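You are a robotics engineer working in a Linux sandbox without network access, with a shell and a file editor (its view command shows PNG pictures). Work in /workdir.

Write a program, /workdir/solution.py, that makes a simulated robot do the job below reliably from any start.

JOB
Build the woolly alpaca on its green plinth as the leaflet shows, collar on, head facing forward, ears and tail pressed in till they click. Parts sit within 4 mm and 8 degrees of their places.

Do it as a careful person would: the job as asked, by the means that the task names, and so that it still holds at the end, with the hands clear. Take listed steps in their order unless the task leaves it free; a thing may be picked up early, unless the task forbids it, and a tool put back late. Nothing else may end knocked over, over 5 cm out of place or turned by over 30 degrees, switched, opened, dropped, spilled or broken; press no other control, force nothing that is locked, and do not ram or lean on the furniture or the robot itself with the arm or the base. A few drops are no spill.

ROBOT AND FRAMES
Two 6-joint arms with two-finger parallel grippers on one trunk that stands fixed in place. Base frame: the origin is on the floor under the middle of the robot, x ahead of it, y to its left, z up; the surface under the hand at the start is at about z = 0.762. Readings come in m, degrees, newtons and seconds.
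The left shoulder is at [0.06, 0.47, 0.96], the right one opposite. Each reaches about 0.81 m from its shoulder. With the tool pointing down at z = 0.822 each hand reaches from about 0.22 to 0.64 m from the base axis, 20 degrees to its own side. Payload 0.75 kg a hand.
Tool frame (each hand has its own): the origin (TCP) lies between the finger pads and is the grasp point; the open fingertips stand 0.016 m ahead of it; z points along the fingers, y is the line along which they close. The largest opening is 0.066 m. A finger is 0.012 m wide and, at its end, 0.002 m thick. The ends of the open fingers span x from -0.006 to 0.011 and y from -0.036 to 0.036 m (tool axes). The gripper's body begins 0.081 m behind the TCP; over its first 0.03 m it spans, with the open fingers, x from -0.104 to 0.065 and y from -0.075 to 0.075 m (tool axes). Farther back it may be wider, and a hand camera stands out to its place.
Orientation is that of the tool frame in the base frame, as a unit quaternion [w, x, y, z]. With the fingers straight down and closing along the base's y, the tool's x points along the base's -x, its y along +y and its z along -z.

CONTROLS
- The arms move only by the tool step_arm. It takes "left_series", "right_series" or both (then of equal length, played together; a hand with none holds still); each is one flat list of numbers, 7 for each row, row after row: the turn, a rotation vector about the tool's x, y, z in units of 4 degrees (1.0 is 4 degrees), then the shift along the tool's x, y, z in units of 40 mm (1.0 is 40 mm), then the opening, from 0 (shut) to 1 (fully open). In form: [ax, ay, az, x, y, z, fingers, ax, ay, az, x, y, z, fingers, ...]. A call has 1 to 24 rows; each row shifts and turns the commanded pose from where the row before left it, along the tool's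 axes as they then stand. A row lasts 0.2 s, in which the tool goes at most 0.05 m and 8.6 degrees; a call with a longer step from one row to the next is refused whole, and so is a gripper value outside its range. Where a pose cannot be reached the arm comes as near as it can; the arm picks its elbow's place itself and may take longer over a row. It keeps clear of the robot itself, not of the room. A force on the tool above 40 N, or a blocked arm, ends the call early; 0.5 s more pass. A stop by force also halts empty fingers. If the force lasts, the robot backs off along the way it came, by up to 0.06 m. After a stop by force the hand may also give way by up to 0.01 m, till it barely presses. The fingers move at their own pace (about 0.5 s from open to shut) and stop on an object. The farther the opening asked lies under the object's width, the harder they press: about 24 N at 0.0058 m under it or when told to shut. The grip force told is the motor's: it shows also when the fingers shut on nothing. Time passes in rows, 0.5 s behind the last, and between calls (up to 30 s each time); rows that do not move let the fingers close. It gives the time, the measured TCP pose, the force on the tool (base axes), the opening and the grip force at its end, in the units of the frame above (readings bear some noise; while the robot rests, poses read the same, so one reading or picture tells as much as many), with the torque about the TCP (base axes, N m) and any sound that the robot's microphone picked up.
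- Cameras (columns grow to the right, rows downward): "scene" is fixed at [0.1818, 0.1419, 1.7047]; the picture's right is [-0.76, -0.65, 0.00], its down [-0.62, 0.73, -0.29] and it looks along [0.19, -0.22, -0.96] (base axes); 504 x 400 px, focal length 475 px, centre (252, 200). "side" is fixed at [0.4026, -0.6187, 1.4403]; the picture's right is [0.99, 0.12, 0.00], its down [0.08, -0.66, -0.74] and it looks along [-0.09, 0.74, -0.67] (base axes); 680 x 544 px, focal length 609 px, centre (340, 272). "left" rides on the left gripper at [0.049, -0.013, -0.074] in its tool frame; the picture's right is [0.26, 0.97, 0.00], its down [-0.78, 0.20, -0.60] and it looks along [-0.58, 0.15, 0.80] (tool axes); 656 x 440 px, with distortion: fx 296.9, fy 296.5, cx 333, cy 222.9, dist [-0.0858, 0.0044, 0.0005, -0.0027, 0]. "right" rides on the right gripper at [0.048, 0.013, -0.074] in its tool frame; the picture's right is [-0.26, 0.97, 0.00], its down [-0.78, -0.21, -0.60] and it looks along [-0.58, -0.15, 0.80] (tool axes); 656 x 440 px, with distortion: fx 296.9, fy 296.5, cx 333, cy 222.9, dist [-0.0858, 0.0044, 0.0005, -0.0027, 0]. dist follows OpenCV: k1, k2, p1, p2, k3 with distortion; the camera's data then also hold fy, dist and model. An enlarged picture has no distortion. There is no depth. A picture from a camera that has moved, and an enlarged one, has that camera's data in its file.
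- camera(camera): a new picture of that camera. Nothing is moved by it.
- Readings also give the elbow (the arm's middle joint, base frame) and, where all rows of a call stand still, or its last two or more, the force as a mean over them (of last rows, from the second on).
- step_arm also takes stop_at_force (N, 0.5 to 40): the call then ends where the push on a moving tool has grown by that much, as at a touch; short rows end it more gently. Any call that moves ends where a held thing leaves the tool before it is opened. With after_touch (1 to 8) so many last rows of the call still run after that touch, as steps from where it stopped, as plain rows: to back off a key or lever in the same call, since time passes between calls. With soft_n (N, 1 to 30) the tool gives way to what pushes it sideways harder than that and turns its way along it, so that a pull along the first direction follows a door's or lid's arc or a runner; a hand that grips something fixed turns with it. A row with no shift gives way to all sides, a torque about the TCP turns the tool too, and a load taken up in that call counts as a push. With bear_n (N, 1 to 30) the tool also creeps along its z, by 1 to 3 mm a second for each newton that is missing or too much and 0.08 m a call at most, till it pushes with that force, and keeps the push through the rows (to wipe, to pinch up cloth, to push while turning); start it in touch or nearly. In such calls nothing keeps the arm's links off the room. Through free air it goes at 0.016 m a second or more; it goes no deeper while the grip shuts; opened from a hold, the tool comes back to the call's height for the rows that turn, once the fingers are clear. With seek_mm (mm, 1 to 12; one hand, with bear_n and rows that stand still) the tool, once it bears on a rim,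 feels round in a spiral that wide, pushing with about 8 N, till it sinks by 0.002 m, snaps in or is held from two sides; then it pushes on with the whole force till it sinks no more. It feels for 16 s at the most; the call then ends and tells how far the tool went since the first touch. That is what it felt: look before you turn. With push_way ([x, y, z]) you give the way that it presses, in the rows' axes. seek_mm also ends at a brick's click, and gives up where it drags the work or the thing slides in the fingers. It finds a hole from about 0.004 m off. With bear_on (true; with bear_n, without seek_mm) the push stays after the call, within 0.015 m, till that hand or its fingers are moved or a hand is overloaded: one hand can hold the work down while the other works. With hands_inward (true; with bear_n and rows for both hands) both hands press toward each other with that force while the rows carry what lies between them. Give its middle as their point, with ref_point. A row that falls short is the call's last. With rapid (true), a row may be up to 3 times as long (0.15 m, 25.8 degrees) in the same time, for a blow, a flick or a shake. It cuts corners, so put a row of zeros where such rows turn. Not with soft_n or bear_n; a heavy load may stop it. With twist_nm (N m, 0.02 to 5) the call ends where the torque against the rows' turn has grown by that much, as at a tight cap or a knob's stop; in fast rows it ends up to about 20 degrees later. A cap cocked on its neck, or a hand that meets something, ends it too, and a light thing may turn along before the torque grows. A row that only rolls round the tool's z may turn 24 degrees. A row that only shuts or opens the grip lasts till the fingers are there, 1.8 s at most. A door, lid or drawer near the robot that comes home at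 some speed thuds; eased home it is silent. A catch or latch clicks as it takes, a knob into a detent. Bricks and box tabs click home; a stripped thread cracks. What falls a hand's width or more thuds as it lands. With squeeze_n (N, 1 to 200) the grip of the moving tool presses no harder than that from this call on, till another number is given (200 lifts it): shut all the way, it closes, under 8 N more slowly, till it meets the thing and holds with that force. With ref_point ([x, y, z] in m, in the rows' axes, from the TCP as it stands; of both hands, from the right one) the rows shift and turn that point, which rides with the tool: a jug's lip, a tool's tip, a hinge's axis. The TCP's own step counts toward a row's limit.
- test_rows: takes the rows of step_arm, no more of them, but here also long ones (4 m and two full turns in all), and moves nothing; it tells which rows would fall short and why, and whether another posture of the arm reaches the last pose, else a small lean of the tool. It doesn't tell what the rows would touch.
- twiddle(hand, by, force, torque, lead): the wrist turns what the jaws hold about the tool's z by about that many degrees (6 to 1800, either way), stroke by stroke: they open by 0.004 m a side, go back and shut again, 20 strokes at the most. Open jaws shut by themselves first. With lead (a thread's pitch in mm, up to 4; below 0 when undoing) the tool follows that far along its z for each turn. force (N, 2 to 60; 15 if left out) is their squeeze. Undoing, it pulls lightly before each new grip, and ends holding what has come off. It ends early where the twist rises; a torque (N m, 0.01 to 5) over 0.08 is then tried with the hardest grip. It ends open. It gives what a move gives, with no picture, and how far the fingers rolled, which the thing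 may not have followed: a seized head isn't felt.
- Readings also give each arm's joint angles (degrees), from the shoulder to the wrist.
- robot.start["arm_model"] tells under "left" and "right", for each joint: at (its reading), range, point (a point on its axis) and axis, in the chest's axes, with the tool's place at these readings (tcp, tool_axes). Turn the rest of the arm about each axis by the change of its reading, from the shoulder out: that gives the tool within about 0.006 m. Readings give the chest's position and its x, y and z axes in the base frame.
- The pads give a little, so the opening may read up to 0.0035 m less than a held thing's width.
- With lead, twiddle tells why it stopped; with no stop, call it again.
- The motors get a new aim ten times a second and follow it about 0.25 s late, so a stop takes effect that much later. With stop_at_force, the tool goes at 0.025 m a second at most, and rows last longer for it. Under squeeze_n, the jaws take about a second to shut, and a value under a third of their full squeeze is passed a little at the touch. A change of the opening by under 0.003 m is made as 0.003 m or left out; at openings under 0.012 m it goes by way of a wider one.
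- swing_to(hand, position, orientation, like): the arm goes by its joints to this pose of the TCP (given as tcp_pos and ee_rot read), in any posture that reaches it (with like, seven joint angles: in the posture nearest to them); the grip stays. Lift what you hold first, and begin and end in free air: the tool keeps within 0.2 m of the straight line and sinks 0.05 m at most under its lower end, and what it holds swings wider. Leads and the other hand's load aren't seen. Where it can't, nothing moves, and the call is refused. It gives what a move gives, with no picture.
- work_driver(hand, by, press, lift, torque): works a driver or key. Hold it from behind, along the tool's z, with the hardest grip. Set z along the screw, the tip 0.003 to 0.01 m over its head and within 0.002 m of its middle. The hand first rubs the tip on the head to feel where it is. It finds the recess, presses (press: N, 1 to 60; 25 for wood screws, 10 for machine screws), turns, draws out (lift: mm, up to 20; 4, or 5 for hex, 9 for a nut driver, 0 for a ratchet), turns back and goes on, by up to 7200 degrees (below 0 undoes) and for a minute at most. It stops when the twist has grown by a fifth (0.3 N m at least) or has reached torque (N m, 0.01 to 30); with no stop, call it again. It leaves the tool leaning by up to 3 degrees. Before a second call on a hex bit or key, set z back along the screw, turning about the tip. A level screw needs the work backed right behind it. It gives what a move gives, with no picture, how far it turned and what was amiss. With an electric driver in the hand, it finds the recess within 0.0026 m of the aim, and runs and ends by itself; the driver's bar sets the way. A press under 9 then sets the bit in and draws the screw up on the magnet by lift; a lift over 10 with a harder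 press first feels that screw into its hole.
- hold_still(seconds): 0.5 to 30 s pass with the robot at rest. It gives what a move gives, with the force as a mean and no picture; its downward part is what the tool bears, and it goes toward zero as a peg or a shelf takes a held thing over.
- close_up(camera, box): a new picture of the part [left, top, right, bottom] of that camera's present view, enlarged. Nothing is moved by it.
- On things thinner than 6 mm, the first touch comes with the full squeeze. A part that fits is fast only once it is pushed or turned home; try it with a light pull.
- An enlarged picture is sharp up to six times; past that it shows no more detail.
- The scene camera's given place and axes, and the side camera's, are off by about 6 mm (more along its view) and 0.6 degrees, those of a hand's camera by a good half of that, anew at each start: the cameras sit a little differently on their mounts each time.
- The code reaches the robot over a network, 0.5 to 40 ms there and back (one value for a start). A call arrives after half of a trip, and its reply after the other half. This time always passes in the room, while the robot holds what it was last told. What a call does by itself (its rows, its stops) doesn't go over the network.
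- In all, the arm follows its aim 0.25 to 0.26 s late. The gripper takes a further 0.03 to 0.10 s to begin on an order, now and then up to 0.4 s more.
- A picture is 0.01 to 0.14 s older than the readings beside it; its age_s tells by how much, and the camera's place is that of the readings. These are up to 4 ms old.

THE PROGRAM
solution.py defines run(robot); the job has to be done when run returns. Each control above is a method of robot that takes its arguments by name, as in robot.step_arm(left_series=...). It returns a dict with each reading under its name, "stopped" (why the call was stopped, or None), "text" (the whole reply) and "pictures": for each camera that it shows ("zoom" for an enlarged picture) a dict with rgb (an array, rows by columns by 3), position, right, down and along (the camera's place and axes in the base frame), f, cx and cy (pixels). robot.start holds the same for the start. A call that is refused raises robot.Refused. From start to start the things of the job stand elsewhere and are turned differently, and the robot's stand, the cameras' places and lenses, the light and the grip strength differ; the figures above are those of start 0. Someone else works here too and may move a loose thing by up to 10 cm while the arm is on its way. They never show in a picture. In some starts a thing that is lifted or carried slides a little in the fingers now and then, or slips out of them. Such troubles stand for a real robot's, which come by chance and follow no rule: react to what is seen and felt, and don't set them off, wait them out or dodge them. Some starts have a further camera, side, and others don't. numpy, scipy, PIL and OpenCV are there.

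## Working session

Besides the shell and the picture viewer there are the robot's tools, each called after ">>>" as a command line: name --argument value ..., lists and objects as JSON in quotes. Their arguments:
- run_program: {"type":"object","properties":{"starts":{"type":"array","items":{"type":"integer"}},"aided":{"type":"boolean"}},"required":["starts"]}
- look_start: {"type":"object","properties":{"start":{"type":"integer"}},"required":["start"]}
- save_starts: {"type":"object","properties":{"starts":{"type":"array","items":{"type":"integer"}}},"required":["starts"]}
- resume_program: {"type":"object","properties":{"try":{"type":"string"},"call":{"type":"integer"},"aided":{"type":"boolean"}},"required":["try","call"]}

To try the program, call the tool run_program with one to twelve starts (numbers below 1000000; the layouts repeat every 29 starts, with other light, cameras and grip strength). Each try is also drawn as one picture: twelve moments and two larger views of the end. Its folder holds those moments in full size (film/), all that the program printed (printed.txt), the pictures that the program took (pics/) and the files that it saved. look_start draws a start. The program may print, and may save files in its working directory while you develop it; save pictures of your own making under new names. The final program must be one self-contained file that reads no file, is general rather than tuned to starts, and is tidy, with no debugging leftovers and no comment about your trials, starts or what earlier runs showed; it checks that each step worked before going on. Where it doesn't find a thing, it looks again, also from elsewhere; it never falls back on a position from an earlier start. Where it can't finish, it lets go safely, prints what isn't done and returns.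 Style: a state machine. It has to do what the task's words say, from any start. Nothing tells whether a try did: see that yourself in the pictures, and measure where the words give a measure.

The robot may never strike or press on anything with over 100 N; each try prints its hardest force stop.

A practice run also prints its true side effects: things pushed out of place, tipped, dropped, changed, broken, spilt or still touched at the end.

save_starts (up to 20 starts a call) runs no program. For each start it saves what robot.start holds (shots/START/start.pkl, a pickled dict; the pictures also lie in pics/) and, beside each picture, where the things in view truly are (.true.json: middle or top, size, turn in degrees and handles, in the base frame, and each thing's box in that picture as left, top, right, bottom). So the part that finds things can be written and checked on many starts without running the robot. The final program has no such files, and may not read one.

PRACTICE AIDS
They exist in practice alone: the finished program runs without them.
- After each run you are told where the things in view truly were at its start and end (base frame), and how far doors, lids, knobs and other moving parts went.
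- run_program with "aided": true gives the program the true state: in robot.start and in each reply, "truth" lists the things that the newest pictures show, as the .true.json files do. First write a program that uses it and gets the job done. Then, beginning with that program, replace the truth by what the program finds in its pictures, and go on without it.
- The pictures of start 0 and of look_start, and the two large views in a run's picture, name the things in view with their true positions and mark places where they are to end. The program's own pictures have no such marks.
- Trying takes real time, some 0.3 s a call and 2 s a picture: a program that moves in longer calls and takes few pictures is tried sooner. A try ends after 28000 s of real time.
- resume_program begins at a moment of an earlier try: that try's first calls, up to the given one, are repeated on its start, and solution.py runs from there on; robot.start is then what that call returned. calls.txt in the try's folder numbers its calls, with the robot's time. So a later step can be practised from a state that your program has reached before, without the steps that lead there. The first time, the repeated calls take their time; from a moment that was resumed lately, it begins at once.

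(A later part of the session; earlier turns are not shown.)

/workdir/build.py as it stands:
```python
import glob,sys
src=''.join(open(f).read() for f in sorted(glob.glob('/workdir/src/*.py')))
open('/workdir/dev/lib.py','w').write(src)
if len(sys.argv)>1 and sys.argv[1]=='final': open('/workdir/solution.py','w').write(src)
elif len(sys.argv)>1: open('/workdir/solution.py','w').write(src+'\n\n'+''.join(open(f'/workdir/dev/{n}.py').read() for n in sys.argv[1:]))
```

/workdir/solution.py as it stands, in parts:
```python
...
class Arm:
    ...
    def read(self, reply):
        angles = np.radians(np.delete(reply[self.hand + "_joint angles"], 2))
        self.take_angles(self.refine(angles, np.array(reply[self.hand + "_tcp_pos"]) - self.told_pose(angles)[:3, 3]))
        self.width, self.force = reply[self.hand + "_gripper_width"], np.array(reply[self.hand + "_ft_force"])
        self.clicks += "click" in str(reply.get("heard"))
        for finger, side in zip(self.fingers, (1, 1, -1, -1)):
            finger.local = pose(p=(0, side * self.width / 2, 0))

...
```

```bash
cd /workdir; cat src/g_senses.py
```

```text
# ----------------------------------------------------------------------------------------------
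# The workplace: what stands where, how to look at it, and how to get about in it
# ----------------------------------------------------------------------------------------------

PARKED = np.radians([-11.7, -40.7, 120.0, 0.0, 100.2, -11.7])
FOUND, SURE = 0.5, 0.78
ENLARGED = 4
KIT = ("plinth", "body", "leg rack", "parts rack", "head", "leaflet", "collar", "neck", "tail", "ear", "ear")


def middle(thing):
    return apply(thing.world, (thing.shape.corners.min(0) + thing.shape.corners.max(0)) / 2)


def zoom_box(lens, size, camera, points, most):
    """The part of a camera's picture that holds the points, enlarged at most so many times."""
    pixels, depth = project(lens, camera.world, points)
    size = np.array(size, float)
    pixels = np.clip(pixels[depth > 0.02], 0, size) if (depth > 0.02).any() else np.array([(0, 0), size])
    low, high = pixels.min(0), pixels.max(0)
    half = size / 2 * np.clip(((high - low) / size).max(), 1 / most, 0.999)
    centre = np.clip((low + high) / 2, half + 0.01, size - half - 0.01)
    return [float(v) for v in (*(centre - half), *(centre + half))]


def ball(centre, radius):
    return centre + radius * np.vstack([np.eye(3), -np.eye(3)])


def jolt(thing):
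    """By how much a thing may have been displaced unseen."""
    pivot = thing.local[:3, :3] @ hub(thing)
    if thing.parent is None:
        return rest_doubt(thing, 4)
    if thing.parent.name == "tool":
        return spread((3.5, 0.3, 3.5), 14 if thing.name == "tail" else (3, 11, 3), pivot)
    return spread((1, 1, 4), 4)


class Workplace:
    """The things on the table and the two arms, as far as the pictures have shown them."""

    def __init__(self, robot):
        self.robot, self.belief, self.random = robot, Belief(), np.random.default_rng(0)
        self.arms = [Arm(robot, hand, self.belief) for hand in HANDS]
        picture = robot.start["pictures"]["scene"]
        self.lens, self.size = {k: v for k, v in picture.items() if k != "rgb"}, picture["rgb"].shape[1::-1]
        self.overhead = Frame("scene", camera_pose(picture))
        self.belief.restart(self.overhead, spread(9, 0.7))
        self.kit, self.clutter = [Frame(name, shape=SHAPES[name]) for name in KIT], []
        for hole in RACK_HOLES:
            self.kit.append(Frame("leg", pose(p=np.array(hole) * MM), self.named("leg rack")[0], SHAPES["leg"]))
            self.belief.restart(self.kit[-1], spread((0.3, 0.3, 0.1), 0.6))
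        self.lost, self.mirages, self.calibrated = set(self.kit), [], False

    @property
    def things(self):
        return [t for t in self.kit if t not in self.lost] + self.clutter

    def named(self, name):
        return [t for t in self.kit if t.name == name]

    def family(self, thing):
        """The thing and all that it carries."""
        return [thing] + [t for t in self.kit if thing in t.chain()[1:]]

    def other(self, arm):
        return self.arms[arm is self.arms[0]]

    def blockers(self):
        return self.things + [limb for arm in self.arms for limb in arm.limbs]

    def obstacles(self, arm):
        return Solids([t for t in self.things if t is not arm.held] + self.other(arm).limbs + [STAND])

    def lose(self, thing):
        thing.hang_on(None)
        self.lost |= set(self.family(thing))

    # Pictures

    def snap(self, arm, points, most=4.0):
        """A picture of the points from the arm's camera."""
        box = zoom_box(arm.lens, arm.size, arm.camera, points, most)
        picture = self.robot.close_up(camera=arm.hand, box=box)["pictures"]["zoom"]
        arm.read_picture(picture)
        return Shot(picture, arm.camera)

    def survey_shot(self):
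        """The whole work area from overhead, pieced together from enlarged pictures of one exposure."""
        whole = self.robot.camera(camera="scene")["pictures"]["scene"]["rgb"]
        tile = np.array(self.size) // ENLARGED
        area = [(x, y, TABLE_Z) for x in np.linspace(*AREA[:, 0], 12) for y in np.linspace(*AREA[:, 1], 16)]
        cells = np.clip(project(self.lens, self.overhead.world, area)[0] // tile, 0, ENLARGED - 1).astype(int)
        rgb = cv2.resize(whole, None, fx=ENLARGED, fy=ENLARGED, interpolation=cv2.INTER_CUBIC)
        for cell in np.unique(cells, axis=0):
            box = [int(v) for v in (*(cell * tile), *((cell + 1) * tile))]
            picture = self.robot.close_up(camera="scene", box=box)["pictures"]["zoom"]
            left, top = cell * self.size
            patch = rgb[top:top + self.size[1], left:left + self.size[0]]
            gain = cv2.blur(patch + np.float32(2), (61, 61)) / cv2.blur(picture["rgb"] + np.float32(2), (61, 61))
            patch[:] = np.clip(picture["rgb"] * gain, 0, 255)
        return Shot(dict(picture, rgb=rgb, cx=picture["cx"] + left, cy=picture["cy"] + top), self.overhead)

    # Keeping track of known things

    def refit(self, shots, thing, score):
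        """Fits the thing afresh from guesses all around, as if it had been jolted; leaves it there if that is better."""
        covariance, family = self.belief.covariance.copy(), [t for t in self.family(thing) if t not in self.lost]
        self.belief.loosen(thing, jolt(thing))
        fit = Fit(self.belief, shots, family, self.blockers(), [thing])
        best = score + 0.05, None
        for k in range(14):
            fit.jump(self.random.multivariate_normal(np.zeros(6), fit.prior * (k > 0), method="eigh"))
            if k % 2 == 0:
                fit.lock_on(40)
            best = max(best, (fit.run(6).agreement() - 0.004 * fit.strain(), fit.change), key=lambda pair: pair[0])
            if best[0] > SURE + 0.04:
                break
        if best[1] is None:
            self.belief.covariance = covariance
            fit.undo()
        else:
            fit.jump(best[1])

    def study(self, shots, targets=()):
        """Corrects the belief by the shots. Gives, for each thing that they show enough of, how well it matched."""
        blockers, scores = self.blockers(), {}
        things = [t for t in self.things if t.name not in ("leaflet", "clutter")
                  and any(s.shows(apply(t.world, t.shape.cloud(20))).any() for s in shots)]
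        for attempt in range(4):
            if not things:
                break
            fit = Fit(self.belief, shots, things, blockers).run()
            scores.update({t: fit.agreement(t) for t in things if fit.seen(t) >= 16})
            doubtful = [t for t in targets if t in things and scores.get(t, 1) < SURE]
            wrong = [t for t in things if scores.get(t, 1) < FOUND - 0.05]
            if doubtful and attempt == 0:
                fit.undo()
                for target in doubtful:
                    self.refit(shots, target, scores[target])
            elif wrong:
                fit.undo()
                things = [t for t in things if t not in wrong]
            else:
                fit.keep()
                break
        return scores

    # Finding lost things

    def try_place(self, shots, search, others, guess, unusual):
        """Fits the searched thing from a guess at its place; gives its score, its evidence and the open fit."""
        thing, family = search.thing, search.family
        thing.local, doubt = guess, 0
        if thing.name in HANDLING:
            rise = lift_clear(thing, Solids([t for t in others if t.name in FLAT]), shots[0].camera.world[:3, 3])
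            doubt = 0.2 * np.outer(rise, rise) + spread(0, 6) * rise.any()
            unusual = unusual and not rise.any()
        self.belief.restart(thing, rest_doubt(thing, 25) + doubt)
        fit = Fit(self.belief, shots, family, others + family).run(4 if thing.name in SMALL else 8)
        edges, tint = (float(v[0, 0]) for v in search.merits(0, Solids(others + family), 200, 3))
        score = tint * (0.6 * fit.agreement() + 0.4 * min(edges / 0.6, 1)) - 0.004 * fit.strain() - 0.1 * unusual
        return score, (score - 0.33) * fit.seen(), fit

    def locate(self, shot, thing, rests):
        """Searches the shot for a lost thing at rest. If it is there, it is taken up with its place."""
        family, last, best = self.family(thing), thing.local, (0.0, 0.0, None)
        others = [t for t in self.blockers() if t not in family]
        search = Search(shot, family, others)
        mirages = [place for name, place in self.mirages if name == thing.name and shot.camera is self.overhead]
        for guess in search.guesses(rests, 16):
            if all(norm(apply(guess[0], hub(thing)) - place) > 0.015 for place in mirages):
                score, evidence, fit = self.try_place([shot], search, others, *guess)
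                fit.undo()
                best = max(best, (evidence, score, guess), key=lambda option: option[0])
        if best[1] < FOUND + 0.1 * (thing.name in ("ear", "leg")):
            thing.local = last
            return best[1]
        self.try_place([shot], search, others, *best[2])[2].keep()
        self.lost -= set(family)
        return best[1]

    def find_lost(self, shot):
        """Searches the shot for all that is lost, the large and plain things first."""
        for thing in self.kit:
            if thing.name == "collar" and shot.camera is self.overhead and not self.calibrated:
                self.clutter = find_clutter(shot, self.things)
            if thing in self.lost and thing.parent is None:
                rests = RESTS[thing.name]
                for some in [rests] if thing.name in SMALL else [rests[:1], rests[1:]]:
                    if some and thing in self.lost:
                        self.locate(shot, thing, some)

    def take_stock(self, shot):
        """Checks every thing against a wide shot, and searches it for those that are not where they were."""
        for _ in range(2):
            scores = self.study([shot], [t for t in self.things if t.parent is None and t.name in SHAPES])
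            held = [arm.held for arm in self.arms]
            gone = [t for t, score in scores.items() if score < FOUND - 0.05 and t not in held]
            for thing in gone:
                if not any(carrier in gone for carrier in thing.chain()[1:]):
                    self.lose(thing)
            lost = set(self.lost)
            self.find_lost(shot)
            if all(len(self.family(t)) == 1 for t in lost - self.lost):
                break

    def sweep(self, wanted):
        """Looks over the table with the hands' cameras till the wanted things are found."""
        spots = [np.array([x, y, TABLE_Z]) for y in (0, -0.18, 0.18) for x in (0.3, 0.44, 0.58)]
        for spot in sorted(spots, key=lambda s: min(norm(s - middle(t)) for t in wanted)):
            for arm in sorted(self.arms, key=lambda a: norm(spot - a.origin)):
                if self.lost.isdisjoint(wanted):
                    return
                if arm.held is None and self.view(arm, spot, [(0, 68, 0, 0.27), (0, 55, 0, 0.27), (0, 45, 0, 0.3)]):
                    shot = self.snap(arm, ball(spot, 0.1), 1.8)
                    self.study([shot])
                    self.find_lost(shot)
                    break

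    # Getting about

    def travel(self, arm, goal):
        """Takes the arm through free air to the readings, with the other one out of its way."""
        load = None if arm.held is None else apply(arm.held.local, arm.held.shape.cloud(8))
        path, room = find_way(arm, goal, self.obstacles(arm), load)
        if room < 0 and self.park(self.other(arm), insist=False):
            path, room = find_way(arm, goal, self.obstacles(arm), load)
        if room < -0.012:
            raise Halted("no way through")
        arm.follow(path)

    def park(self, arm, insist=True):
        """Folds an empty arm away, out of the overhead camera's view; tells whether it moved."""
        if arm.held is not None or norm(arm.angles - PARKED) < 8 * DEG:
            return False
        path, room = find_way(arm, PARKED, self.obstacles(arm))
        if room < (-0.012 if insist else 0):
            return False
        arm.follow(path)
        return True

    def view(self, arm, target, views):
        """Goes to the first that it can of some views (swing, elevation, roll, distance); tells whether it did."""
        bearing = heading(target - arm.origin)
        for swing, elevation, roll, distance in views:
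            T = viewing_pose(arm, target, bearing + swing * DEG, elevation * DEG, distance, roll * DEG)
            angles = min(arm.postures(T), key=lambda q: abs(q[3]), default=None)
            if angles is not None and clearance(arm, angles, arm.width, Solids(self.things + [STAND])) > ROOM - MM:
                if clearance(arm, angles, arm.width, self.obstacles(arm)) < ROOM - MM:
                    self.park(self.other(arm))
                if clearance(arm, angles, arm.width, self.obstacles(arm)) > ROOM - MM:
                    self.travel(arm, angles)
                    return True
        return False

    def calibrate(self, arm):
        """Looks at the kit from several postures, which shows how the arm and its camera truly sit."""
        kit = [t for t in self.things if t.name in SHAPES and t.name != "leaflet"]
        centre = np.mean([middle(t) for t in kit if t.name in ("plinth", "body", "leg rack", "parts rack", "head")], 0)
        for view in ((0, 62, 0, 0.34), (12, 72, 65, 0.30), (-25, 42, 20, 0.29),
                     (10, 50, -30, 0.27), (-10, 76, -85, 0.29), (0, 70, -10, 0.26)):
            if not self.view(arm, centre, [view]):
                continue
            picture = self.robot.camera(camera=arm.hand)["pictures"][arm.hand]
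            arm.read_picture(picture)
            shots = [Shot(picture, arm.camera)]
            fit = Fit(self.belief, shots, kit, self.blockers())
            fit.sample()
            doubt = np.mean([fit.doubt(match) for match in fit.matches] or [0])
            if doubt > 3 and fit.lock_on(min(3 * doubt, 60)).run(6).agreement() > FOUND:
                fit.keep()
            else:
                fit.undo()
                self.study(shots)
        self.park(arm)

    def watch(self, eye, arm, postures, points):
        """Posts the idle arm where it sees the points from the side, clear of the other arm's postures."""
        focus, now, scenes = points.mean(0), arm.angles, []
        for angles in postures:
            arm.set_angles(angles)
            scenes.append(Solids([t for t in self.things if t is not arm.held] + arm.limbs + [STAND]))
        rival = heading(focus - arm.camera.world[:3, 3])
        arm.set_angles(now)
        scenes.append(self.obstacles(eye))
        best = math.inf, None
        for swing, elevation, distance in itertools.product(range(-60, 61, 20), (15, 28, 42), (0.22, 0.28)):
            T = viewing_pose(eye, focus, heading(focus - eye.origin) + swing * DEG, elevation * DEG, distance)
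            cost, angles = best_posture(eye, T)
            if cost < 6:
                camera = (T @ eye.camera.local)[:3, 3]
                cost = (0.3 * cost + 3 * scenes[-2].hide(points, camera).mean() + 5 * (distance - 0.22)
                        + abs(math.cos(heading(focus - camera) - rival)) + abs(elevation - 28) / 60
                        + 0.3 * norm(angles - eye.angles))
                if cost < best[0] and min(clearance(eye, angles, eye.width, s) for s in scenes) > 0.025:
                    best = cost, angles
        if best[1] is None:
            self.park(eye)
        elif norm(best[1] - eye.angles) > 4 * DEG:
            self.travel(eye, best[1])
        return best[1] is not None

    def free_spots(self, part, count=5):
        """Roomy places on the table, amid the kit, to set a part down at; each with a cost."""
        others = [t for t in self.things if t is not part]
        hull = cv2.convexHull(np.float32([middle(t)[:2] for t in self.things if t.name in HANDLING or t.name in FLAT]))
        spots = np.array([(x, y, TABLE_Z + 0.008) for x in np.arange(0.27, 0.56, 0.01)
                          for y in np.arange(-0.22, 0.25, 0.01)])
        radius = np.linalg.norm(part.shape.corners - hub(part), axis=1).max()
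        rooms = Solids(others + [STAND]).distances(spots, radius + 0.05) - radius
        outside = np.array([max(-cv2.pointPolygonTest(hull, tuple(s[:2]), True), 0) for s in spots])
        plinth = np.linalg.norm(spots - middle(self.named("plinth")[0]), axis=1)
        costs, found = (0.05 - rooms) * 60 + 25 * outside + 3 * plinth, []
        for k in np.argsort(costs):
            if len(found) < count and rooms[k] > 0.004 and all(norm(spots[k] - s) > 0.07 for _, s in found):
                found.append((costs[k], spots[k]))
        return found
```

```bash
cd /workdir; cat src/h_job.py
```

```text
# ----------------------------------------------------------------------------------------------
# The job
# ----------------------------------------------------------------------------------------------

# The leaflet's steps: the part, what it goes onto, and where.
STEPS = [("leg", "plinth", LEG_HOLES), ("body", "plinth", [(0, 0, 22 + LEG_LENGTH)]), ("tail", "body", [TAIL_HOLE]),
         ("neck", "body", [NECK_HOLE]), ("collar", "body", [NECK_HOLE]), ("head", "neck", [(0, 0, NECK_LENGTH)]),
         ("ear", "head", EAR_HOLES)]
PRESS_FORCES = (5, 9, 13, 17, 21, 25, 29, 32)
MOST_TRIES, MOST_SURVEYS, MOST_STATES = 12, 30, 900


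class State(Enum):
    SURVEY = auto()
    CHOOSE = auto()
    REACH = auto()
    TAKE = auto()
    CARRY = auto()
    ALIGN = auto()
    INSERT = auto()
    PRESS = auto()
    RELEASE = auto()
    CHECK = auto()
    RECOVER = auto()
    INSPECT = auto()
    GIVE_UP = auto()
    DONE = auto()


def seats_on(name, base, holes):
    """The seats for a kind of part. The body fits its legs either way round."""
    return [Seat(name, base, pose(rot_z(turn), np.array(hole) * MM))
            for hole in holes for turn in ((0, math.pi) if name == "body" else (0,))]


def offset_from(seat, part):
    """How far the part's leading point is from its place in the seat, and by what angle the part is askew."""
    entry = np.array(HANDLING[part.name].entry) * MM
    local = inverse(seat_pose(seat)) @ part.world
    askew = norm(rot_log(local[:3, :3])) if HANDLING[part.name].turns == 1 else angle_between(local[:3, 2], UP)
    return apply(local, entry) - entry, askew


class Job:
    """Builds the alpaca: each state is a method that gives the next one."""

    def __init__(self, robot):
        self.place = Workplace(robot)
        self.seated, self.tries, self.surveys, self.inspections = {}, Counter(), 0, 0
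        self.part = self.grasp = self.setting = self.eye = self.unfinished = None
        self.misses, self.pressed = 0, False

    @property
    def arm(self):
        return self.grasp.arm

    @property
    def holding(self):
        return self.grasp is not None and self.arm.held is not None

    def run(self):
        state = State.SURVEY
        for count in itertools.count():
            if state is State.DONE:
                return
            if count >= MOST_STATES:
                state = State.GIVE_UP
            try:
                state = getattr(self, state.name.lower())()
            except (Halted, self.place.robot.Refused):
                state = State.DONE if state is State.GIVE_UP else State.RECOVER

    # What is to be done

    def open_steps(self):
        """The steps that are not done: the kind of part, and its free seats."""
        steps = []
        for name, base, holes in STEPS:
            taken = [seat.local[:3, 3] for seat in self.seated.values() if seat.name == name]
            free = [hole for hole in holes if all(norm(np.array(hole) * MM - place) > MM for place in taken)]
            if free:
                steps.append((name, seats_on(name, self.place.named(base)[0], free)))
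        return steps

    def loose(self, name):
        return [t for t in self.place.named(name) if t not in self.seated]

    def planner(self, part):
        return Planner(part, self.place.things, self.place.arms)

    def prospect(self, seat):
        """How awkward the later steps will be once a part is in the seat."""
        things = [t for t in self.place.things if t.name not in HANDLING or t in self.seated]
        built, total = {seat.name: Frame(seat.name, seat.local, seat.base, SHAPES[seat.name])}, 0.0
        things.append(built[seat.name])
        for name, seats in self.open_steps():
            seats = [s._replace(base=built.get(s.base.name, s.base)) for s in seats
                     if name != seat.name or norm((s.local - seat.local)[:3, 3]) > MM]
            while seats:
                part = Frame(name, shape=SHAPES[name])
                planner = Planner(part, things, self.place.arms)
                costs = [min((option[0] for option in planner.suitable([s])), default=10) for s in seats]
                hardest = seats.pop(int(np.argmax(costs)))
                part.parent, part.local, built[name] = hardest.base, hardest.local, part
                things.append(part)
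                total += max(costs)
        return total

    def ranked(self, name, seats):
        """The seats, those first that leave the most room for what comes later."""
        if name == "leg":
            source = np.mean([middle(t) for t in self.loose(name)], axis=0)
            shoulder = min((arm.origin for arm in self.place.arms), key=lambda origin: norm(origin - source))
            return sorted(seats, key=lambda seat: -norm(seat_pose(seat)[:3, 3] - shoulder))
        return sorted(seats, key=self.prospect) if len(seats) > 1 else seats

    def neighbours(self, part, within):
        """The loose parts near the part, nearest first."""
        points = apply(part.world, part.shape.cloud(4))
        gaps = {t: Solids([t]).distances(points, within).min() for t in self.place.things
                if t.name in HANDLING and t is not part and t.parent is None}
        return sorted((t for t, gap in gaps.items() if gap < within), key=gaps.get)

    def burden(self, part):
        """The loose parts that lie on the part."""
        return [t for t in self.neighbours(part, 3 * MM)
                if t.name in SMALL and middle(t)[2] > max(middle(part)[2], TABLE_Z + HANDLING[t.name].width / 2 * MM) + 3 * MM]

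    def options(self, name, seats):
        """Ways to get on with a step, the best first: cost, grasp, setting and part."""
        parts = [t for t in self.loose(name) if t not in self.place.lost]
        if self.unfinished and self.unfinished[0] in parts:
            parts, seats = self.unfinished[:1], self.unfinished[1:]
        free = [t for t in parts if not self.burden(t)]
        for seat in self.ranked(name, seats):
            for limit in (7.0, 14.0):
                yield min(((*self.planner(t).direct([seat], limit), t) for t in free),
                          key=lambda option: option[0], default=(0, None))
                for part in free if self.tries[name, "moved"] < 2 * len(parts) + 1 and limit < 10 else ():
                    yield *self.planner(part).detour([seat], self.place.free_spots(part)), part
        for part in parts:
            for thing in self.burden(part) + self.neighbours(part, 0.035):
                yield *self.planner(thing).detour([], self.place.free_spots(thing)), thing

    # Looking at the work

    def look_at_part(self, radius):
        """Looks at the part from the hand that is to take it; tells whether it is there."""
        shot = self.place.snap(self.arm, ball(apply(self.part.world, self.grasp.hold.grip), radius))
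        return self.place.study([shot], [self.part]).get(self.part, 0) > FOUND + 0.1

    def look_at_work(self, seat=None):
        """Looks at the part, and at the mouth of a seat, from its hand and from the watching one."""
        place, handling = self.place, HANDLING[self.part.name]
        points, targets = [ball(p, 0.012) for p in apply(self.part.world, self.part.shape.cloud(20))], [self.part]
        if seat is not None and seat.base is not TABLE:
            points.append(ball(apply(seat_pose(seat), (handling.entry + handling.mouth * UP) * MM), 0.03))
            targets.insert(0, seat.base.chain()[-1])
        if self.holding:
            place.belief.loosen(self.part, 0.04 * jolt(self.part))
        shots = [place.snap(self.arm, np.vstack(points))]
        if self.eye is not None and seat is not None:
            shots.append(place.snap(self.eye, np.vstack(points), 6))
        return place.study(shots, targets)

    def seat_is_there(self, scores):
        base = self.setting.seat.base
        seen = [scores[t] for t in self.place.family(base.chain()[-1]) if t in scores and t is not self.part]
        return base is TABLE or (bool(seen) and scores.get(base, max(seen)) > FOUND)

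    def hold(self):
        """The present hold, as the pictures have shown it."""
        return self.grasp.hold._replace(pose=inverse(self.part.local))

    def aim(self, height):
        """The tool's goal, and its leading point, for the part that high above its seat."""
        goal = shifted(seat_pose(self.setting.seat, self.setting.turn), height * UP) @ inverse(self.part.local)
        entry = self.grasp.hold.grip if self.setting.seat.base is TABLE else np.array(HANDLING[self.part.name].entry) * MM
        return goal, apply(self.part.local, entry)

    def height(self):
        return -self.arm.miss(*self.aim(0.0))[2]

    def mouth(self):
        return 0.0 if self.setting.seat.base is TABLE else HANDLING[self.part.name].mouth * MM

    def slipped_out(self):
        return self.arm.width < 0.5 * self.grasp.hold.width * MM

    # The states

    def survey(self):
        """Finds out where everything is: from overhead, and from the hands for what that doesn't show."""
        place = self.place
        self.surveys, self.eye = self.surveys + 1, None
        if self.surveys > MOST_SURVEYS:
            return State.GIVE_UP
        if self.holding:
            place.travel(self.arm, self.grasp.hover)
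        for arm in sorted(place.arms, key=lambda a: -a.tool.world[2, 3]) * 2:
            place.park(arm)
        place.take_stock(place.survey_shot())
        if not place.calibrated and place.named("plinth")[0] not in place.lost:
            place.calibrated = True
            for arm in place.arms:
                place.calibrate(arm)
        wanted = [t for t in place.lost if t.parent is None and (t.name != "parts rack" or self.surveys == 1)
                  and self.tries[t, "sought"] < 3]
        if wanted:
            self.tries.update((t, "sought") for t in wanted)
            place.sweep(wanted)
        self.seated = {t: seat for t, seat in self.seated.items() if t.parent is seat.base}
        return State.CARRY if self.holding else State.CHOOSE

    def choose(self):
        """Picks the next part, and the way to bring it to its seat or to a better place on the table."""
        steps = self.open_steps()
        if not steps:
            return State.INSPECT
        name, seats = steps[0]
        self.tries[name, len(seats)] += 1
        if self.tries[name, len(seats)] > MOST_TRIES:
            return State.GIVE_UP
        if seats[0].base not in self.place.lost:
            for option in self.options(name, seats):
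                if option[1] is not None:
                    _, self.grasp, self.setting, self.part = option
                    self.tries[name, "moved"] += self.setting.seat.base is TABLE
                    return State.REACH
        return State.SURVEY

    def reach(self):
        """Brings the open hand over the part, and down around it."""
        place, arm, part, hold = self.place, self.arm, self.part, self.grasp.hold
        self.eye, arm.opening = None, self.grasp.opening
        if clearance(arm, self.grasp.angles, arm.opening, Solids(place.other(arm).limbs), tips=False) < 0.02:
            place.park(place.other(arm))
        place.travel(arm, self.grasp.hover)
        place.belief.loosen(part, 0.05 * jolt(part))
        if not self.look_at_part(0.06):
            place.mirages.append((part.name, apply(part.world, hub(part))))
            place.lose(part.chain()[-1] if part.parent and part.parent.name == "leg rack" else part)
            place.find_lost(place.snap(arm, ball(apply(part.world, hold.grip), 0.2)))
            return State.SURVEY if part in place.lost else State.CHOOSE
        for above in (0.012, 0.0):
            goal = part.world @ hold.pose
            angles = arm.posture_near(goal, arm.angles)
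            if angles is None or self.planner(part).try_grasp(arm, hold, angles)[1] is None:
                arm.line(0.025 * UP)
                return State.CHOOSE
            if above and not (arm.settle(shifted(goal, above * UP), FINGERTIP, 1.5 * MM) and self.look_at_part(0.04)):
                return State.RECOVER
        arm.settle(shifted(goal, 0.006 * UP), FINGERTIP, 1.2 * MM, 0.008, 4)
        there = arm.settle(goal, FINGERTIP, 1.1 * MM, 0.004, 4, push=0)
        return State.TAKE if there else State.RECOVER

    def take(self):
        """Shuts the fingers, checks that they hold the part, and lifts it clear."""
        place, arm, part, hold = self.place, self.arm, self.part, self.grasp.hold
        arm.grip(0)
        if not -5 * MM < arm.width - hold.width * MM < 3.5 * MM:
            arm.grip(self.grasp.opening)
            place.belief.loosen(part, jolt(part))
            return State.RECOVER
        carrier, arm.held, self.misses, self.pressed = part.parent, part, 0, False
        part.hang_on(arm.tool)
        part.local = shifted(part.local, (0, -apply(part.local, hold.grip)[1], 0))
        place.belief.restart(part, 0.2 * jolt(part))
        if carrier is not None:
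            place.belief.loosen(carrier.chain()[-1], 0.15 * jolt(carrier.chain()[-1]))
        if carrier is self.setting.seat.base and self.height() < self.mouth() - 4 * MM:
            return State.INSERT
        arm.rise(0.006 if carrier is None else 0.018, 0.005)
        arm.line(max(arm.pose_at(self.grasp.hover)[2, 3] - arm.tool.world[2, 3], 0.02) * UP)
        self.look_at_work()
        return State.RECOVER if self.slipped_out() else State.CARRY

    def carry(self):
        """Takes the part over its seat, with the other hand posted to watch."""
        place, arm, seat = self.place, self.arm, self.setting.seat
        planner = self.planner(self.part)
        self.setting = (planner.setting(arm, self.hold(), [seat])[1] if seat.base not in place.lost else None
                        ) or planner.put_down(arm, self.hold(), place.free_spots(self.part, 12))
        if self.setting is None:
            return State.GIVE_UP
        seat, eye, handling = self.setting.seat, place.other(arm), HANDLING[self.part.name]
        mouth = apply(seat_pose(seat), (handling.entry + (handling.mouth + 8) * UP) * MM)
        pegs = [apply(leg.world, (0, 0, 0.068)) for leg in place.named("leg")]
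        points = np.array(pegs) if seat.name == "body" else ball(mouth, 0.005)
        postures = [self.setting.angles, self.setting.hover]
        self.eye = eye if seat.base is not TABLE and place.watch(eye, arm, postures, points) else None
        if self.eye is None:
            place.park(eye)
        place.travel(arm, self.setting.hover)
        return State.ALIGN

    def align(self):
        """Lines the part up just above the mouth of its seat, by what the two cameras show."""
        arm, seat = self.arm, self.setting.seat
        for above in (0.006, 0.002) if seat.base is not TABLE else (0.004,):
            scores = self.look_at_work(seat)
            if self.slipped_out():
                return State.RECOVER
            if not self.seat_is_there(scores):
                arm.line(0.03 * UP)
                return State.SURVEY
            angles = arm.posture_near(self.aim(0.0)[0], arm.angles)
            if angles is None or norm(arm.miss(*self.aim(0.0))[3:]) > 6 * DEG and self.misses < 4:
                self.misses += 1
                arm.line(0.015 * UP)
                return State.CARRY
            arm.settle(*self.aim(self.mouth() + above), max(0.2 * above, 0.6 * MM))
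        return State.INSERT

    def insert(self):
        """Lowers the part in short, light moves. Where it stays on the rim, it is lifted and lined up anew."""
        arm, mouth, stalls = self.arm, self.mouth(), 0
        for _ in range(40):
            height = self.height()
            if height < 0.7 * MM or stalls >= (3 if height < 2 * MM or height > mouth - 4 * MM else 6):
                break
            stride = 0.0022 if height > mouth - 5 * MM else 0.004 if height < 0.02 else 0.008
            arm.nudge(*self.aim(max(height - stride, -MM)), push=0.8 * stalls)
            stalls = stalls + 1 if height - self.height() < 0.25 * min(stride, height) else 0
        if self.slipped_out():
            return State.RECOVER
        if self.height() > max(mouth - 4 * MM, 4 * MM) and self.misses < 8:
            self.misses += 1
            arm.settle(*self.aim(max(mouth, self.height()) + 4 * MM), 1.5 * MM, tries=2, push=0)
            return State.ALIGN
        return State.PRESS if self.part.name in SMALL and mouth and self.height() < mouth - 4 * MM else State.RELEASE

    def press(self):
        """Presses an ear or the tail straight down, harder and harder, till it clicks."""
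        arm, clicks = self.arm, self.arm.clicks
        for force in PRESS_FORCES:
            arm.nudge(*self.aim(self.height() - MM), push=force)
            if arm.clicks > clicks or self.height() < -5 * MM:
                break
        self.pressed = arm.clicks > clicks
        arm.nudge(*self.aim(self.height()), push=0)
        return State.RELEASE

    def release(self):
        """Opens the fingers and draws them straight up."""
        place, arm, part, seat = self.place, self.arm, self.part, self.setting.seat
        arm.grip(self.setting.opening)
        part.hang_on(None if seat.base is TABLE else seat.base)
        arm.held = None
        if seat.base is TABLE:
            part.local = seat_pose(seat, self.setting.turn)
        else:
            part.local = seat.local
            place.belief.loosen(seat.base.chain()[-1], 0.06 * jolt(seat.base.chain()[-1]))
        place.belief.restart(part, 0.3 * jolt(part))
        arm.rise(0.014, 0.007)
        arm.line(max(arm.pose_at(self.setting.hover)[2, 3] - arm.tool.world[2, 3] + 0.01, 0.025) * UP)
        return State.CHECK

    def check(self):
        """Looks whether the part sits where it should."""
        part, seat = self.part, self.setting.seat
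        self.unfinished = None
        if self.look_at_work(seat).get(part, 0) < FOUND:
            self.place.lose(part)
            return State.SURVEY
        if seat.base is not TABLE:
            offset, askew = offset_from(seat, part)
            if norm(offset) < 2.5 * MM and askew < 6 * DEG and (self.pressed or part.name not in SMALL
                                                               or self.tries[part, "pressed"] >= 2):
                self.seated[part] = seat
            else:
                self.tries[part, "pressed"] += 1
                self.unfinished = part, seat
        return State.CHOOSE

    def recover(self):
        """After a stop, a slip or a miss: gets the hand clear, and finds out how things stand."""
        self.tries["recover"] += 1
        if self.grasp is None or self.tries["recover"] > 4 * MOST_TRIES:
            return State.SURVEY if self.grasp is None else State.GIVE_UP
        arm = self.arm
        if self.holding:
            arm.grip(0)
        if self.holding and self.slipped_out():
            arm.held, arm.opening = None, self.grasp.opening
            self.place.lose(self.part)
        if arm.tool.world[2, 3] < TABLE_Z + 0.3:
            arm.rise(0.012, 0.006)
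            arm.line(0.04 * UP)
        return State.SURVEY

    def inspect(self):
        """Looks the finished alpaca over from both sides, and parks the arms."""
        place, centre = self.place, middle(self.place.named("body")[0]) + 0.02 * UP
        self.inspections += 1
        for part in self.seated:
            place.belief.loosen(part, 0.1 * jolt(part))
        views = [(swing, elevation, 0, 0.3) for elevation in (25, 40) for swing in (0, 20, -20)]
        shots = [place.snap(arm, ball(centre, 0.14)) for arm in place.arms if place.view(arm, centre, views)]
        scores = place.study(shots, place.named("plinth")) if shots else {}
        amiss = [part for part, seat in self.seated.items()
                 if scores.get(part, 1) < FOUND - 0.1 or norm(offset_from(seat, part)[0]) > 3.5 * MM]
        if amiss and self.inspections < 3:
            top = [part for part in amiss if part.name in SMALL and scores.get(part, 0) > FOUND]
            if not top:
                return State.SURVEY
            self.unfinished = top[0], self.seated.pop(top[0])
            return State.CHOOSE
        for arm in place.arms * 2:
            place.park(arm)
        if amiss:
            print("Not done: these parts may not sit right:", ", ".join(part.name for part in amiss))
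        return State.DONE

    def give_up(self):
        """Puts down what is held, parks the arms and tells what is missing."""
        print("Not done:", ", ".join(name for name, _ in self.open_steps()) or "the last inspection")
        if self.holding:
            self.place.travel(self.arm, self.grasp.hover)
            self.arm.follow([self.grasp.angles], 0.015)
            self.arm.grip(self.grasp.opening)
            self.arm.held = None
            self.place.lose(self.part)
            self.arm.follow([self.grasp.hover], 0.015)
        for arm in self.place.arms * 2:
            self.place.park(arm)
        return State.DONE


def run(robot):
    Job(robot).run()
```

```bash
cd /workdir; cat dev/tools.py dev/fake.py dev/v3.py dev/mos.py dev/meas.py dev/ed.py dev/truth.py
```

```text
import pickle,time,os,copyreg,json,traceback,resource
np.set_printoptions(precision=2,suppress=True,linewidth=200)
U=np.repeat([MM,DEG],3)
class Log:
    def __init__(s,robot): s.r=robot;s.start=robot.start;s.Refused=robot.Refused;s.n=0;s.L=[];s.f=open('trace.txt','w');s.clock=0;s.truth=[]
    def __getattr__(s,n):
        def f(**k):
            try: r=getattr(s.r,n)(**k)
            except s.Refused as e: note('REFUSED',n,e);raise
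            s.n+=1;s.clock=r.get('clock',s.clock)
            for p in r.get('pictures',{}).values(): p['call']=s.n
            s.L.append((n,k,{a:b for a,b in r.items() if a not in('pictures','text')}))
            if r.get('heard') or r.get('stopped'): note('REPLY',r.get('heard'),r.get('stopped'))
            s.truth=r.get('truth',[]) or s.truth
            return r
        return f
LOG=None
def note(*a):
    print('[%d]'%LOG.n,*[('%.2f'%x if isinstance(x,float) else x) for x in a],file=LOG.f,flush=True)
def draw(shot,things,blockers):
    im=shot.rgb[:,:,::-1].copy();S=Solids(blockers)
    for t in things:
        if not len(t.shape.edges): continue
        s=edge_samples(shot,t,S,6,150)
        if not len(s.points): continue
        for a,c in zip(shot.project(apply(t.world,s.points))[0],s.cues): cv2.circle(im,tuple(int(x*16) for x in a),12,[(255,255,0),(255,0,255),(0,255,255)][c],-1,cv2.LINE_AA,4)
    return im
def snapshot(w,shots,targets):
    frames=list(dict.fromkeys([f for t in w.kit+w.blockers()+list(w.belief.slots) for f in t.chain()]));ix={f:i for i,f in enumerate(frames)}
    return dict(frames=[(f.name,ix.get(f.parent),f.local,getattr(f,'reading',None),getattr(f,'errors',None),w.belief.slots.get(f)) for f in frames],cov=w.belief.covariance.copy(),
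      shots=[(s.lens,ix[s.camera],cv2.imencode('.jpg',s.rgb[:,:,::-1],[1,97,cv2.IMWRITE_JPEG_SAMPLING_FACTOR,cv2.IMWRITE_JPEG_SAMPLING_FACTOR_444])[1]) for s in shots],targets=[ix[t] for t in targets],kit=[ix[t] for t in w.kit],lost=[ix[t] for t in w.lost],
      clutter=[t.shape.pieces[0].facets for t in w.clutter],arms=[dict(tool=ix[a.tool],camera=ix[a.camera],linkage=ix[a.linkage],shoulder=ix[a.shoulder],width=a.width,held=ix.get(a.held)) for a in w.arms],overhead=ix[w.overhead],truth=LOG.truth)
def hook(cls,name):
    def deco(f):
        g=getattr(cls,name);setattr(cls,name,lambda *a,**k: f(g,*a,**k))
    return deco
@hook(Workplace,'study')
def _(g,self,shots,targets=()):
    os.makedirs('ov',exist_ok=True);n=shots[0].lens['call'];f='ov/%04d.pkl'%n
    if not os.path.exists(f): pickle.dump(snapshot(self,shots,targets),open(f,'wb'))
    before={t:t.world for t in targets};t0=time.process_time();sc=g(self,shots,targets)
    note('study',[s.lens['call'] for s in shots],' '.join('%s%s=%.2f'%('*'*(t in targets),t.name,v) for t,v in sc.items() if t in targets or v<.55),*[(twist_between(before[t],t.world)/U).round(1) for t in targets[-2:]],'%.1fs'%(time.process_time()-t0))
    for s in shots: cv2.imwrite('ov/%04d.jpg'%s.lens['call'],draw(s,self.things,self.blockers()),[1,85])
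    return sc
@hook(Workplace,'locate')
def _(g,self,shot,thing,rests):
    r=g(self,shot,thing,rests);note('locate',thing.name,len(rests),float(r),thing not in self.lost,(apply(thing.world,hub(thing))/MM).round(),'tilt %.0f'%(angle_between(thing.world[:3,2],UP)/DEG));return r
@hook(Arm,'settle')
def _(g,self,goal,point,tolerance,*a,**k):
    n=LOG.n;m=self.miss(goal,point);r=g(self,goal,point,tolerance,*a,**k);note('settle',r,LOG.n-n,(m/U).round(1)[:3],'->',(self.miss(goal,point)/U).round(1));return r
@hook(Arm,'nudge')
def _(g,self,goal,point,push=None):
    m=self.miss(goal,point);g(self,goal,point,push)
    note('  n',push,(m/U).round(1)[:3],'->',(self.miss(goal,point)/U).round(1),'F',self.force.round(),*(['h %.1f'%(JOB.height()/MM)] if JOB.holding else []))
@hook(Arm,'grip')
def _(g,self,o): g(self,o);note('grip',o/MM,self.width/MM)
@hook(Workplace,'travel')
def _(g,self,arm,goal):
    t=time.process_time();g(self,arm,goal);note('travel',arm.hand,np.degrees(goal).round(),'err',np.degrees(arm.angles-goal).round(1),'%.1fs'%(time.process_time()-t))
for _s in State:
    if _s is not State.DONE:
        @hook(Job,_s.name.lower())
        def _(g,self,_s=_s):
            global JOB
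            JOB=self;t=time.process_time();note('==',_s.name)
            try: r=g(self)
            except Halted as e: note('HALTED',e);raise
            if r is State.REACH: note('PLAN',self.part.name,self.arm.hand,'to',self.setting.seat.name,(self.setting.seat.local[:3,3]/MM).round(),'tilt %.0f open %.0f w %.0f'%(math.copysign(math.acos(-self.grasp.hold.pose[2,2])/DEG,-self.grasp.hold.pose[2,0]),self.grasp.opening/MM,self.grasp.hold.width),'%.1fs'%(time.process_time()-t))
            if _s is State.CHECK and self.setting.seat.base is not TABLE: o,a=offset_from(self.setting.seat,self.part);note('RESULT',self.part.name,self.part in self.seated,(o/MM).round(1),a/DEG,'click',self.pressed,'misses',self.misses)
            return r
def run(robot):
    global LOG
    LOG=Log(robot);t=time.time()
    try: Job(LOG).run()
    except Exception: note('CRASH',traceback.format_exc());raise
    finally: pickle.dump(LOG.L,open('log.pkl','wb'));note('END wall',time.time()-t,'cpu',time.process_time(),'clock',LOG.clock,'MB',resource.getrusage(0).ru_maxrss//1000)
# offline stand-in for the robot: ideal arms, blank pictures; only catches coding errors
import sys,pickle,os,numpy as np;sys.path+=['/workdir','/workdir/dev'];import base as B,tab
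class Fake:
    class Refused(Exception): pass
    def __init__(s,n):
        os.chdir('/workdir');s.start=pickle.load(open(f'shots/{n}/start.pkl','rb'));s.truth=tab.things(n)[0];s.q={h:B.joints(s.start,h) for h in B.SG};s.w={h:.066 for h in B.SG};s.M={h:B.mount(s.start,h) for h in B.SG};s.t=0
        os.makedirs('/tmp/fake',exist_ok=True);os.chdir('/tmp/fake')
    def step_arm(s,**k):
        for h in B.SG:
            T=B.fk(h,s.q[h])
            for r in np.reshape(k.get(h+'_series',[]),(-1,7)):
                assert np.linalg.norm(r[:3])*4<8.6 and np.linalg.norm(r[3:6])*.04<.05,r
                T=T@B.T_(B.ex(np.radians(r[:3]*4)),r[3:6]*.04);s.q[h]=min(B.ik(h,T) or [s.q[h]],key=lambda q:np.abs(q-s.q[h]).sum());s.w[h]=max(r[6]*.066,.012);s.t+=.2
        s.t+=.5;r={'stopped':None,'text':'','clock':s.t}
        for h in B.SG: r.update({h+'_joint angles':B.q7(s.q[h]),h+'_tcp_pos':B.fk(h,s.q[h])[:3,3],h+'_gripper_width':s.w[h],h+'_ft_force':[0,0,0]})
        return r
    def camera(s,camera):
        p=dict(s.start['pictures'][camera]);p['rgb']=p['rgb']*0+100
        if camera in B.SG: C=B.fk(camera,s.q[camera])@s.M[camera];p.update(position=C[:3,3],right=C[:3,0],down=C[:3,1],along=C[:3,2])
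        return {'pictures':{camera:p},'truth':s.truth}
    def close_up(s,camera,box):
        p=s.camera(camera)['pictures'][camera];H,W=p['rgb'].shape[:2];assert box[0]>=0 and box[1]>=0 and box[2]<=W and box[3]<=H
        z=W/(box[2]-box[0]);p.pop('dist',0);p.pop('fy',0);p.update(f=p['f']*z,cx=(p['cx']-box[0])*z,cy=(p['cy']-box[1])*z);return {'pictures':{'zoom':p},'truth':s.truth}
if __name__=='__main__':
    import runpy;runpy.run_path('/workdir/solution.py')['run'](Fake(int(sys.argv[1])))
exec(open('/workdir/dev/mos.py').read());import time,resource
class R:
    def __init__(s,n): s.start=pickle.load(open(f'/workdir/shots/{n}/start.pkl','rb'))
ims=[]
_t=Workplace.try_place
def tp(self,shots,search,others,guess,un):
    r=_t(self,shots,search,others,guess,un);t=search.thing
    if t.name==os.getenv('T'): print('   %05.1f %.2f ag %.2f n %d'%(r[1],r[0],r[2].agreement(),r[2].seen()),(apply(t.world,hub(t))/MM).round(),round(math.acos(min(t.world[2,2],1))/DEG),round(heading(t.world[:3,2 if t.name in SMALL else 0])/DEG))
    return r
Workplace.try_place=tp
for s in map(int,sys.argv[2:]):
    sh,T=mosaic(int(sys.argv[1]),s);w=Workplace(R(s%29));sh.camera=w.overhead;w.overhead.local=camT(sh.lens)
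    for a in w.arms: a.take_angles(PARKED)
    w.things=[Frame(n,shape=SHAPES[n]) for n in 'plinth,body,leg rack,parts rack,head,leaflet,collar,neck,tail,ear,ear,ear,tail,neck,leg'.split(',')]
    for h in RACK_HOLES: w.things.append(Frame('leg',pose(p=np.array(h)*MM),w.things[2],SHAPES['leg']))
    w.lost=set(w.things);out=[];tr=from_truth(T)
    for t in w.things[:15]:
        t0=time.process_time()
        if t.name=='collar': cl=find_clutter(sh,[u for u in w.things if u not in w.lost]);w.things+=cl;out.append('clutter %s'%[c.shape.pieces[0].centre.round(2) for c in cl])
        sc=w.locate([sh],t,RESTS[t.name][:3 if t.name in('ear','tail') else 1]);c=apply(t.world,hub(t))
        d=min([apply(u.world,hub(u))-c for u in tr if u.name==t.name] or [c],key=norm)/MM
        out.append('%s %.2f %s'%(t.name[:6],sc,np.round(d).astype(int) if norm(d)<400 else ''));os.getenv('V') and print(t.name,twist_between(camT(sh.lens),w.overhead.local)/np.repeat([MM,DEG],3))
    print(s,' | '.join(out),resource.getrusage(0).ru_maxrss//1000,flush=True)
    sh.rgb[cv2.resize(silhouette(sh,cl,0).astype(np.uint8),None,fx=2,fy=2)>0]//=2;ims.append(overlay(sh,w.things,w.things,1))
sheet(ims,4,500,430) if len(ims)>4 else sheet(ims,2,1000,800)
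exec(open('/workdir/dev/meas.py').read());exec(open('/workdir/dev/truth.py').read())
def mosaic(run,s):
    d=f'/workdir/runs/{run:03d}_start{s}';lens,T=pickle.load(open(d+'/mosaic.pkl','rb'));rgb=cv2.imread(d+'/mosaic.png')[:,:,::-1].copy()
    if run==13:
        p=pickle.load(open(f'/workdir/shots/{s}/start.pkl','rb'))['pictures']['scene'];ox,oy=int(round(p['cx']*4-lens['cx'])),int(round(p['cy']*4-lens['cy']))
        for y in range(0,rgb.shape[0],400):
            for x in range(0,rgb.shape[1],504):
                t=rgb[y:y+400,x:x+504];a=cv2.resize(t,(126,100),interpolation=cv2.INTER_AREA)+1.;b=p['rgb'][(y+oy)//4:,(x+ox)//4:][:100,:126]+1.
                if t.max()==0: continue
                r=np.log(b/a);ok=np.abs(r-r.mean(2,keepdims=True)).max(2)<.06;v=r.mean(2)[ok];h,e=np.histogram(v,100,(-1,1));m=e[np.convolve(h,[1,2,1],'same').argmax()]+.01
                ok&=np.abs(r.mean(2)-m)<.06;rgb[y:y+400,x:x+504]=np.clip(t*np.exp(np.median(r[ok],0)),0,255)
    return Shot(dict(lens,rgb=rgb),Frame('scene',camT(lens))),T
import sys,pickle,glob;sys.path+=["/workdir","/workdir/dev"]
exec(compile(''.join(open(f).read() for f in sorted(glob.glob('/workdir/src/*.py'))),'/workdir/dev/lib.py','exec'))
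np.set_printoptions(precision=2,suppress=True,linewidth=200)
def camT(p):
    R=np.array([p['right'],p['down'],p['along']]).T;U,_,V=np.linalg.svd(R);return pose(U@V,p['position'])
def load(run): return pickle.load(open(glob.glob(f'/workdir/runs/{run}*/log.pkl')[0],'rb'))
def overlay(shot,things,blockers,sc=2,crop=True,matches=None):
    im=cv2.resize(shot.rgb[:,:,::-1],None,fx=sc,fy=sc,interpolation=cv2.INTER_CUBIC).copy();U=[]
    for t in things:
        s=edge_samples(shot,t,Solids(blockers),3,600)
        if not len(s.points): continue
        u,_,n=shot.normals(apply(t.world,s.points),s.tangents@t.world[:3,:3].T);u=(u+.5)*sc-.5;U.append(u)
        for a,b,c in zip(u,n,s.cues):
            cv2.circle(im,tuple(int(x*16) for x in a),10,[(255,255,0),(255,0,255),(0,255,255)][c],-1,cv2.LINE_AA,4)
    if crop and U:
        U=np.vstack(U);lo=np.maximum(U.min(0)-25,0).astype(int);hi=(U.max(0)+25).astype(int);im=im[lo[1]:hi[1],lo[0]:hi[0]]
    return im
def sheet(ims,cols,w=500,h=400,out='/workdir/m.png',labels=None):
    T=[]
    for k,i in enumerate(ims):
        s=min(w/i.shape[1],h/i.shape[0]);i=cv2.resize(i,None,fx=s,fy=s,interpolation=cv2.INTER_AREA if s<1 else cv2.INTER_CUBIC)[:h,:w]
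        t=np.zeros((h,w,3),np.uint8);t[:i.shape[0],:i.shape[1]]=i
        if labels: cv2.putText(t,str(labels[k]),(3,13),0,0.45,(0,255,255),1,cv2.LINE_AA)
        T.append(t)
    while len(T)%cols:T.append(T[0]*0)
    cv2.imwrite(out,np.vstack([np.hstack(T[r:r+cols]) for r in range(0,len(T),cols)]))
import os,json
if os.path.exists('/workdir/m.png'): os.remove('/workdir/m.png')
def loadpic(run,k):
    f=glob.glob(f'/workdir/runs/{run}*/pics/{k:03d}_*.png')[0];p={a:np.array(b) if isinstance(b,list) else b for a,b in json.load(open(f[:-3]+'json')).items()};p['rgb']=cv2.imread(f)[:,:,::-1];return p
def sub(f,a,b,n=1):
    f='/workdir/'+f;s=open(f).read();assert s.count(a)>=1,(f,a);open(f,'w').write(s.replace(a,b) if n==0 else s.replace(a,b,n))
def between(f,a,b,new):
    f='/workdir/'+f;s=open(f).read();i=s.index(a);j=s.index(b,i) if b else len(s);open(f,'w').write(s[:i]+new+s[j:])
A,B,C,D,E,F,G,H=['src/'+n+'.py' for n in 'a_geometry b_vision c_parts d_arm e_plan f_search g_senses h_job'.split()]
NM={'alpaca plinth':('plinth',(0,0,11)),'parts rack':('parts rack',(0,0,12)),'leg rack':('leg rack',(0,0,12)),'alpaca leg':('leg',(0,0,25)),'alpaca body':('body',(0,0,22)),'alpaca neck':('neck',(0,0,27)),'alpaca head':('head',(10,0,16)),'beaded collar':('collar',(0,0,5.5)),'alpaca ear':('ear',(0,0,10)),'pompom tail':('tail',(0,0,8))}
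ZZ={'plinth':0,'parts rack':0,'leg rack':0,'leg':24,'body':2.3,'neck':14,'head':0,'collar':0}
def from_truth(T):
    out=[]
    for t in T:
        R=rot_z(t['yaw']*DEG)
        if t['name'] in NM:
            n,c=NM[t['name']]
            if n not in ZZ: R=R@rot_y(t['tilt']*DEG)
            p=np.array(t['centre'])-R@np.array(c)*MM
            if n in ZZ: p[2]=TABLE_Z+ZZ[n]*MM
            out.append(Frame(n,pose(R,p),None,SHAPES[n]))
        elif 'leaflet' in t['name']:
            R=rot_z((t['yaw']+90)*DEG);p=np.array(t['centre'])-R[:,0]*.0965;p[2]=TABLE_Z
            out.append(Frame('leaflet',pose(R,p),None,SHAPES['leaflet']))
        elif t['name']=='folder' and t['centre'][2]>.805:
            out.append(Frame('clutter',pose(R,t['centre']),None,Shape().boxes((-48,-170,170,-135,135),(5,-170,170,-135,135))))
    return out
```

```bash
cd /workdir; python3 build.py tools; python3 -c "import ast;ast.parse(open('solution.py').read())"
```

```text
(no output)
```

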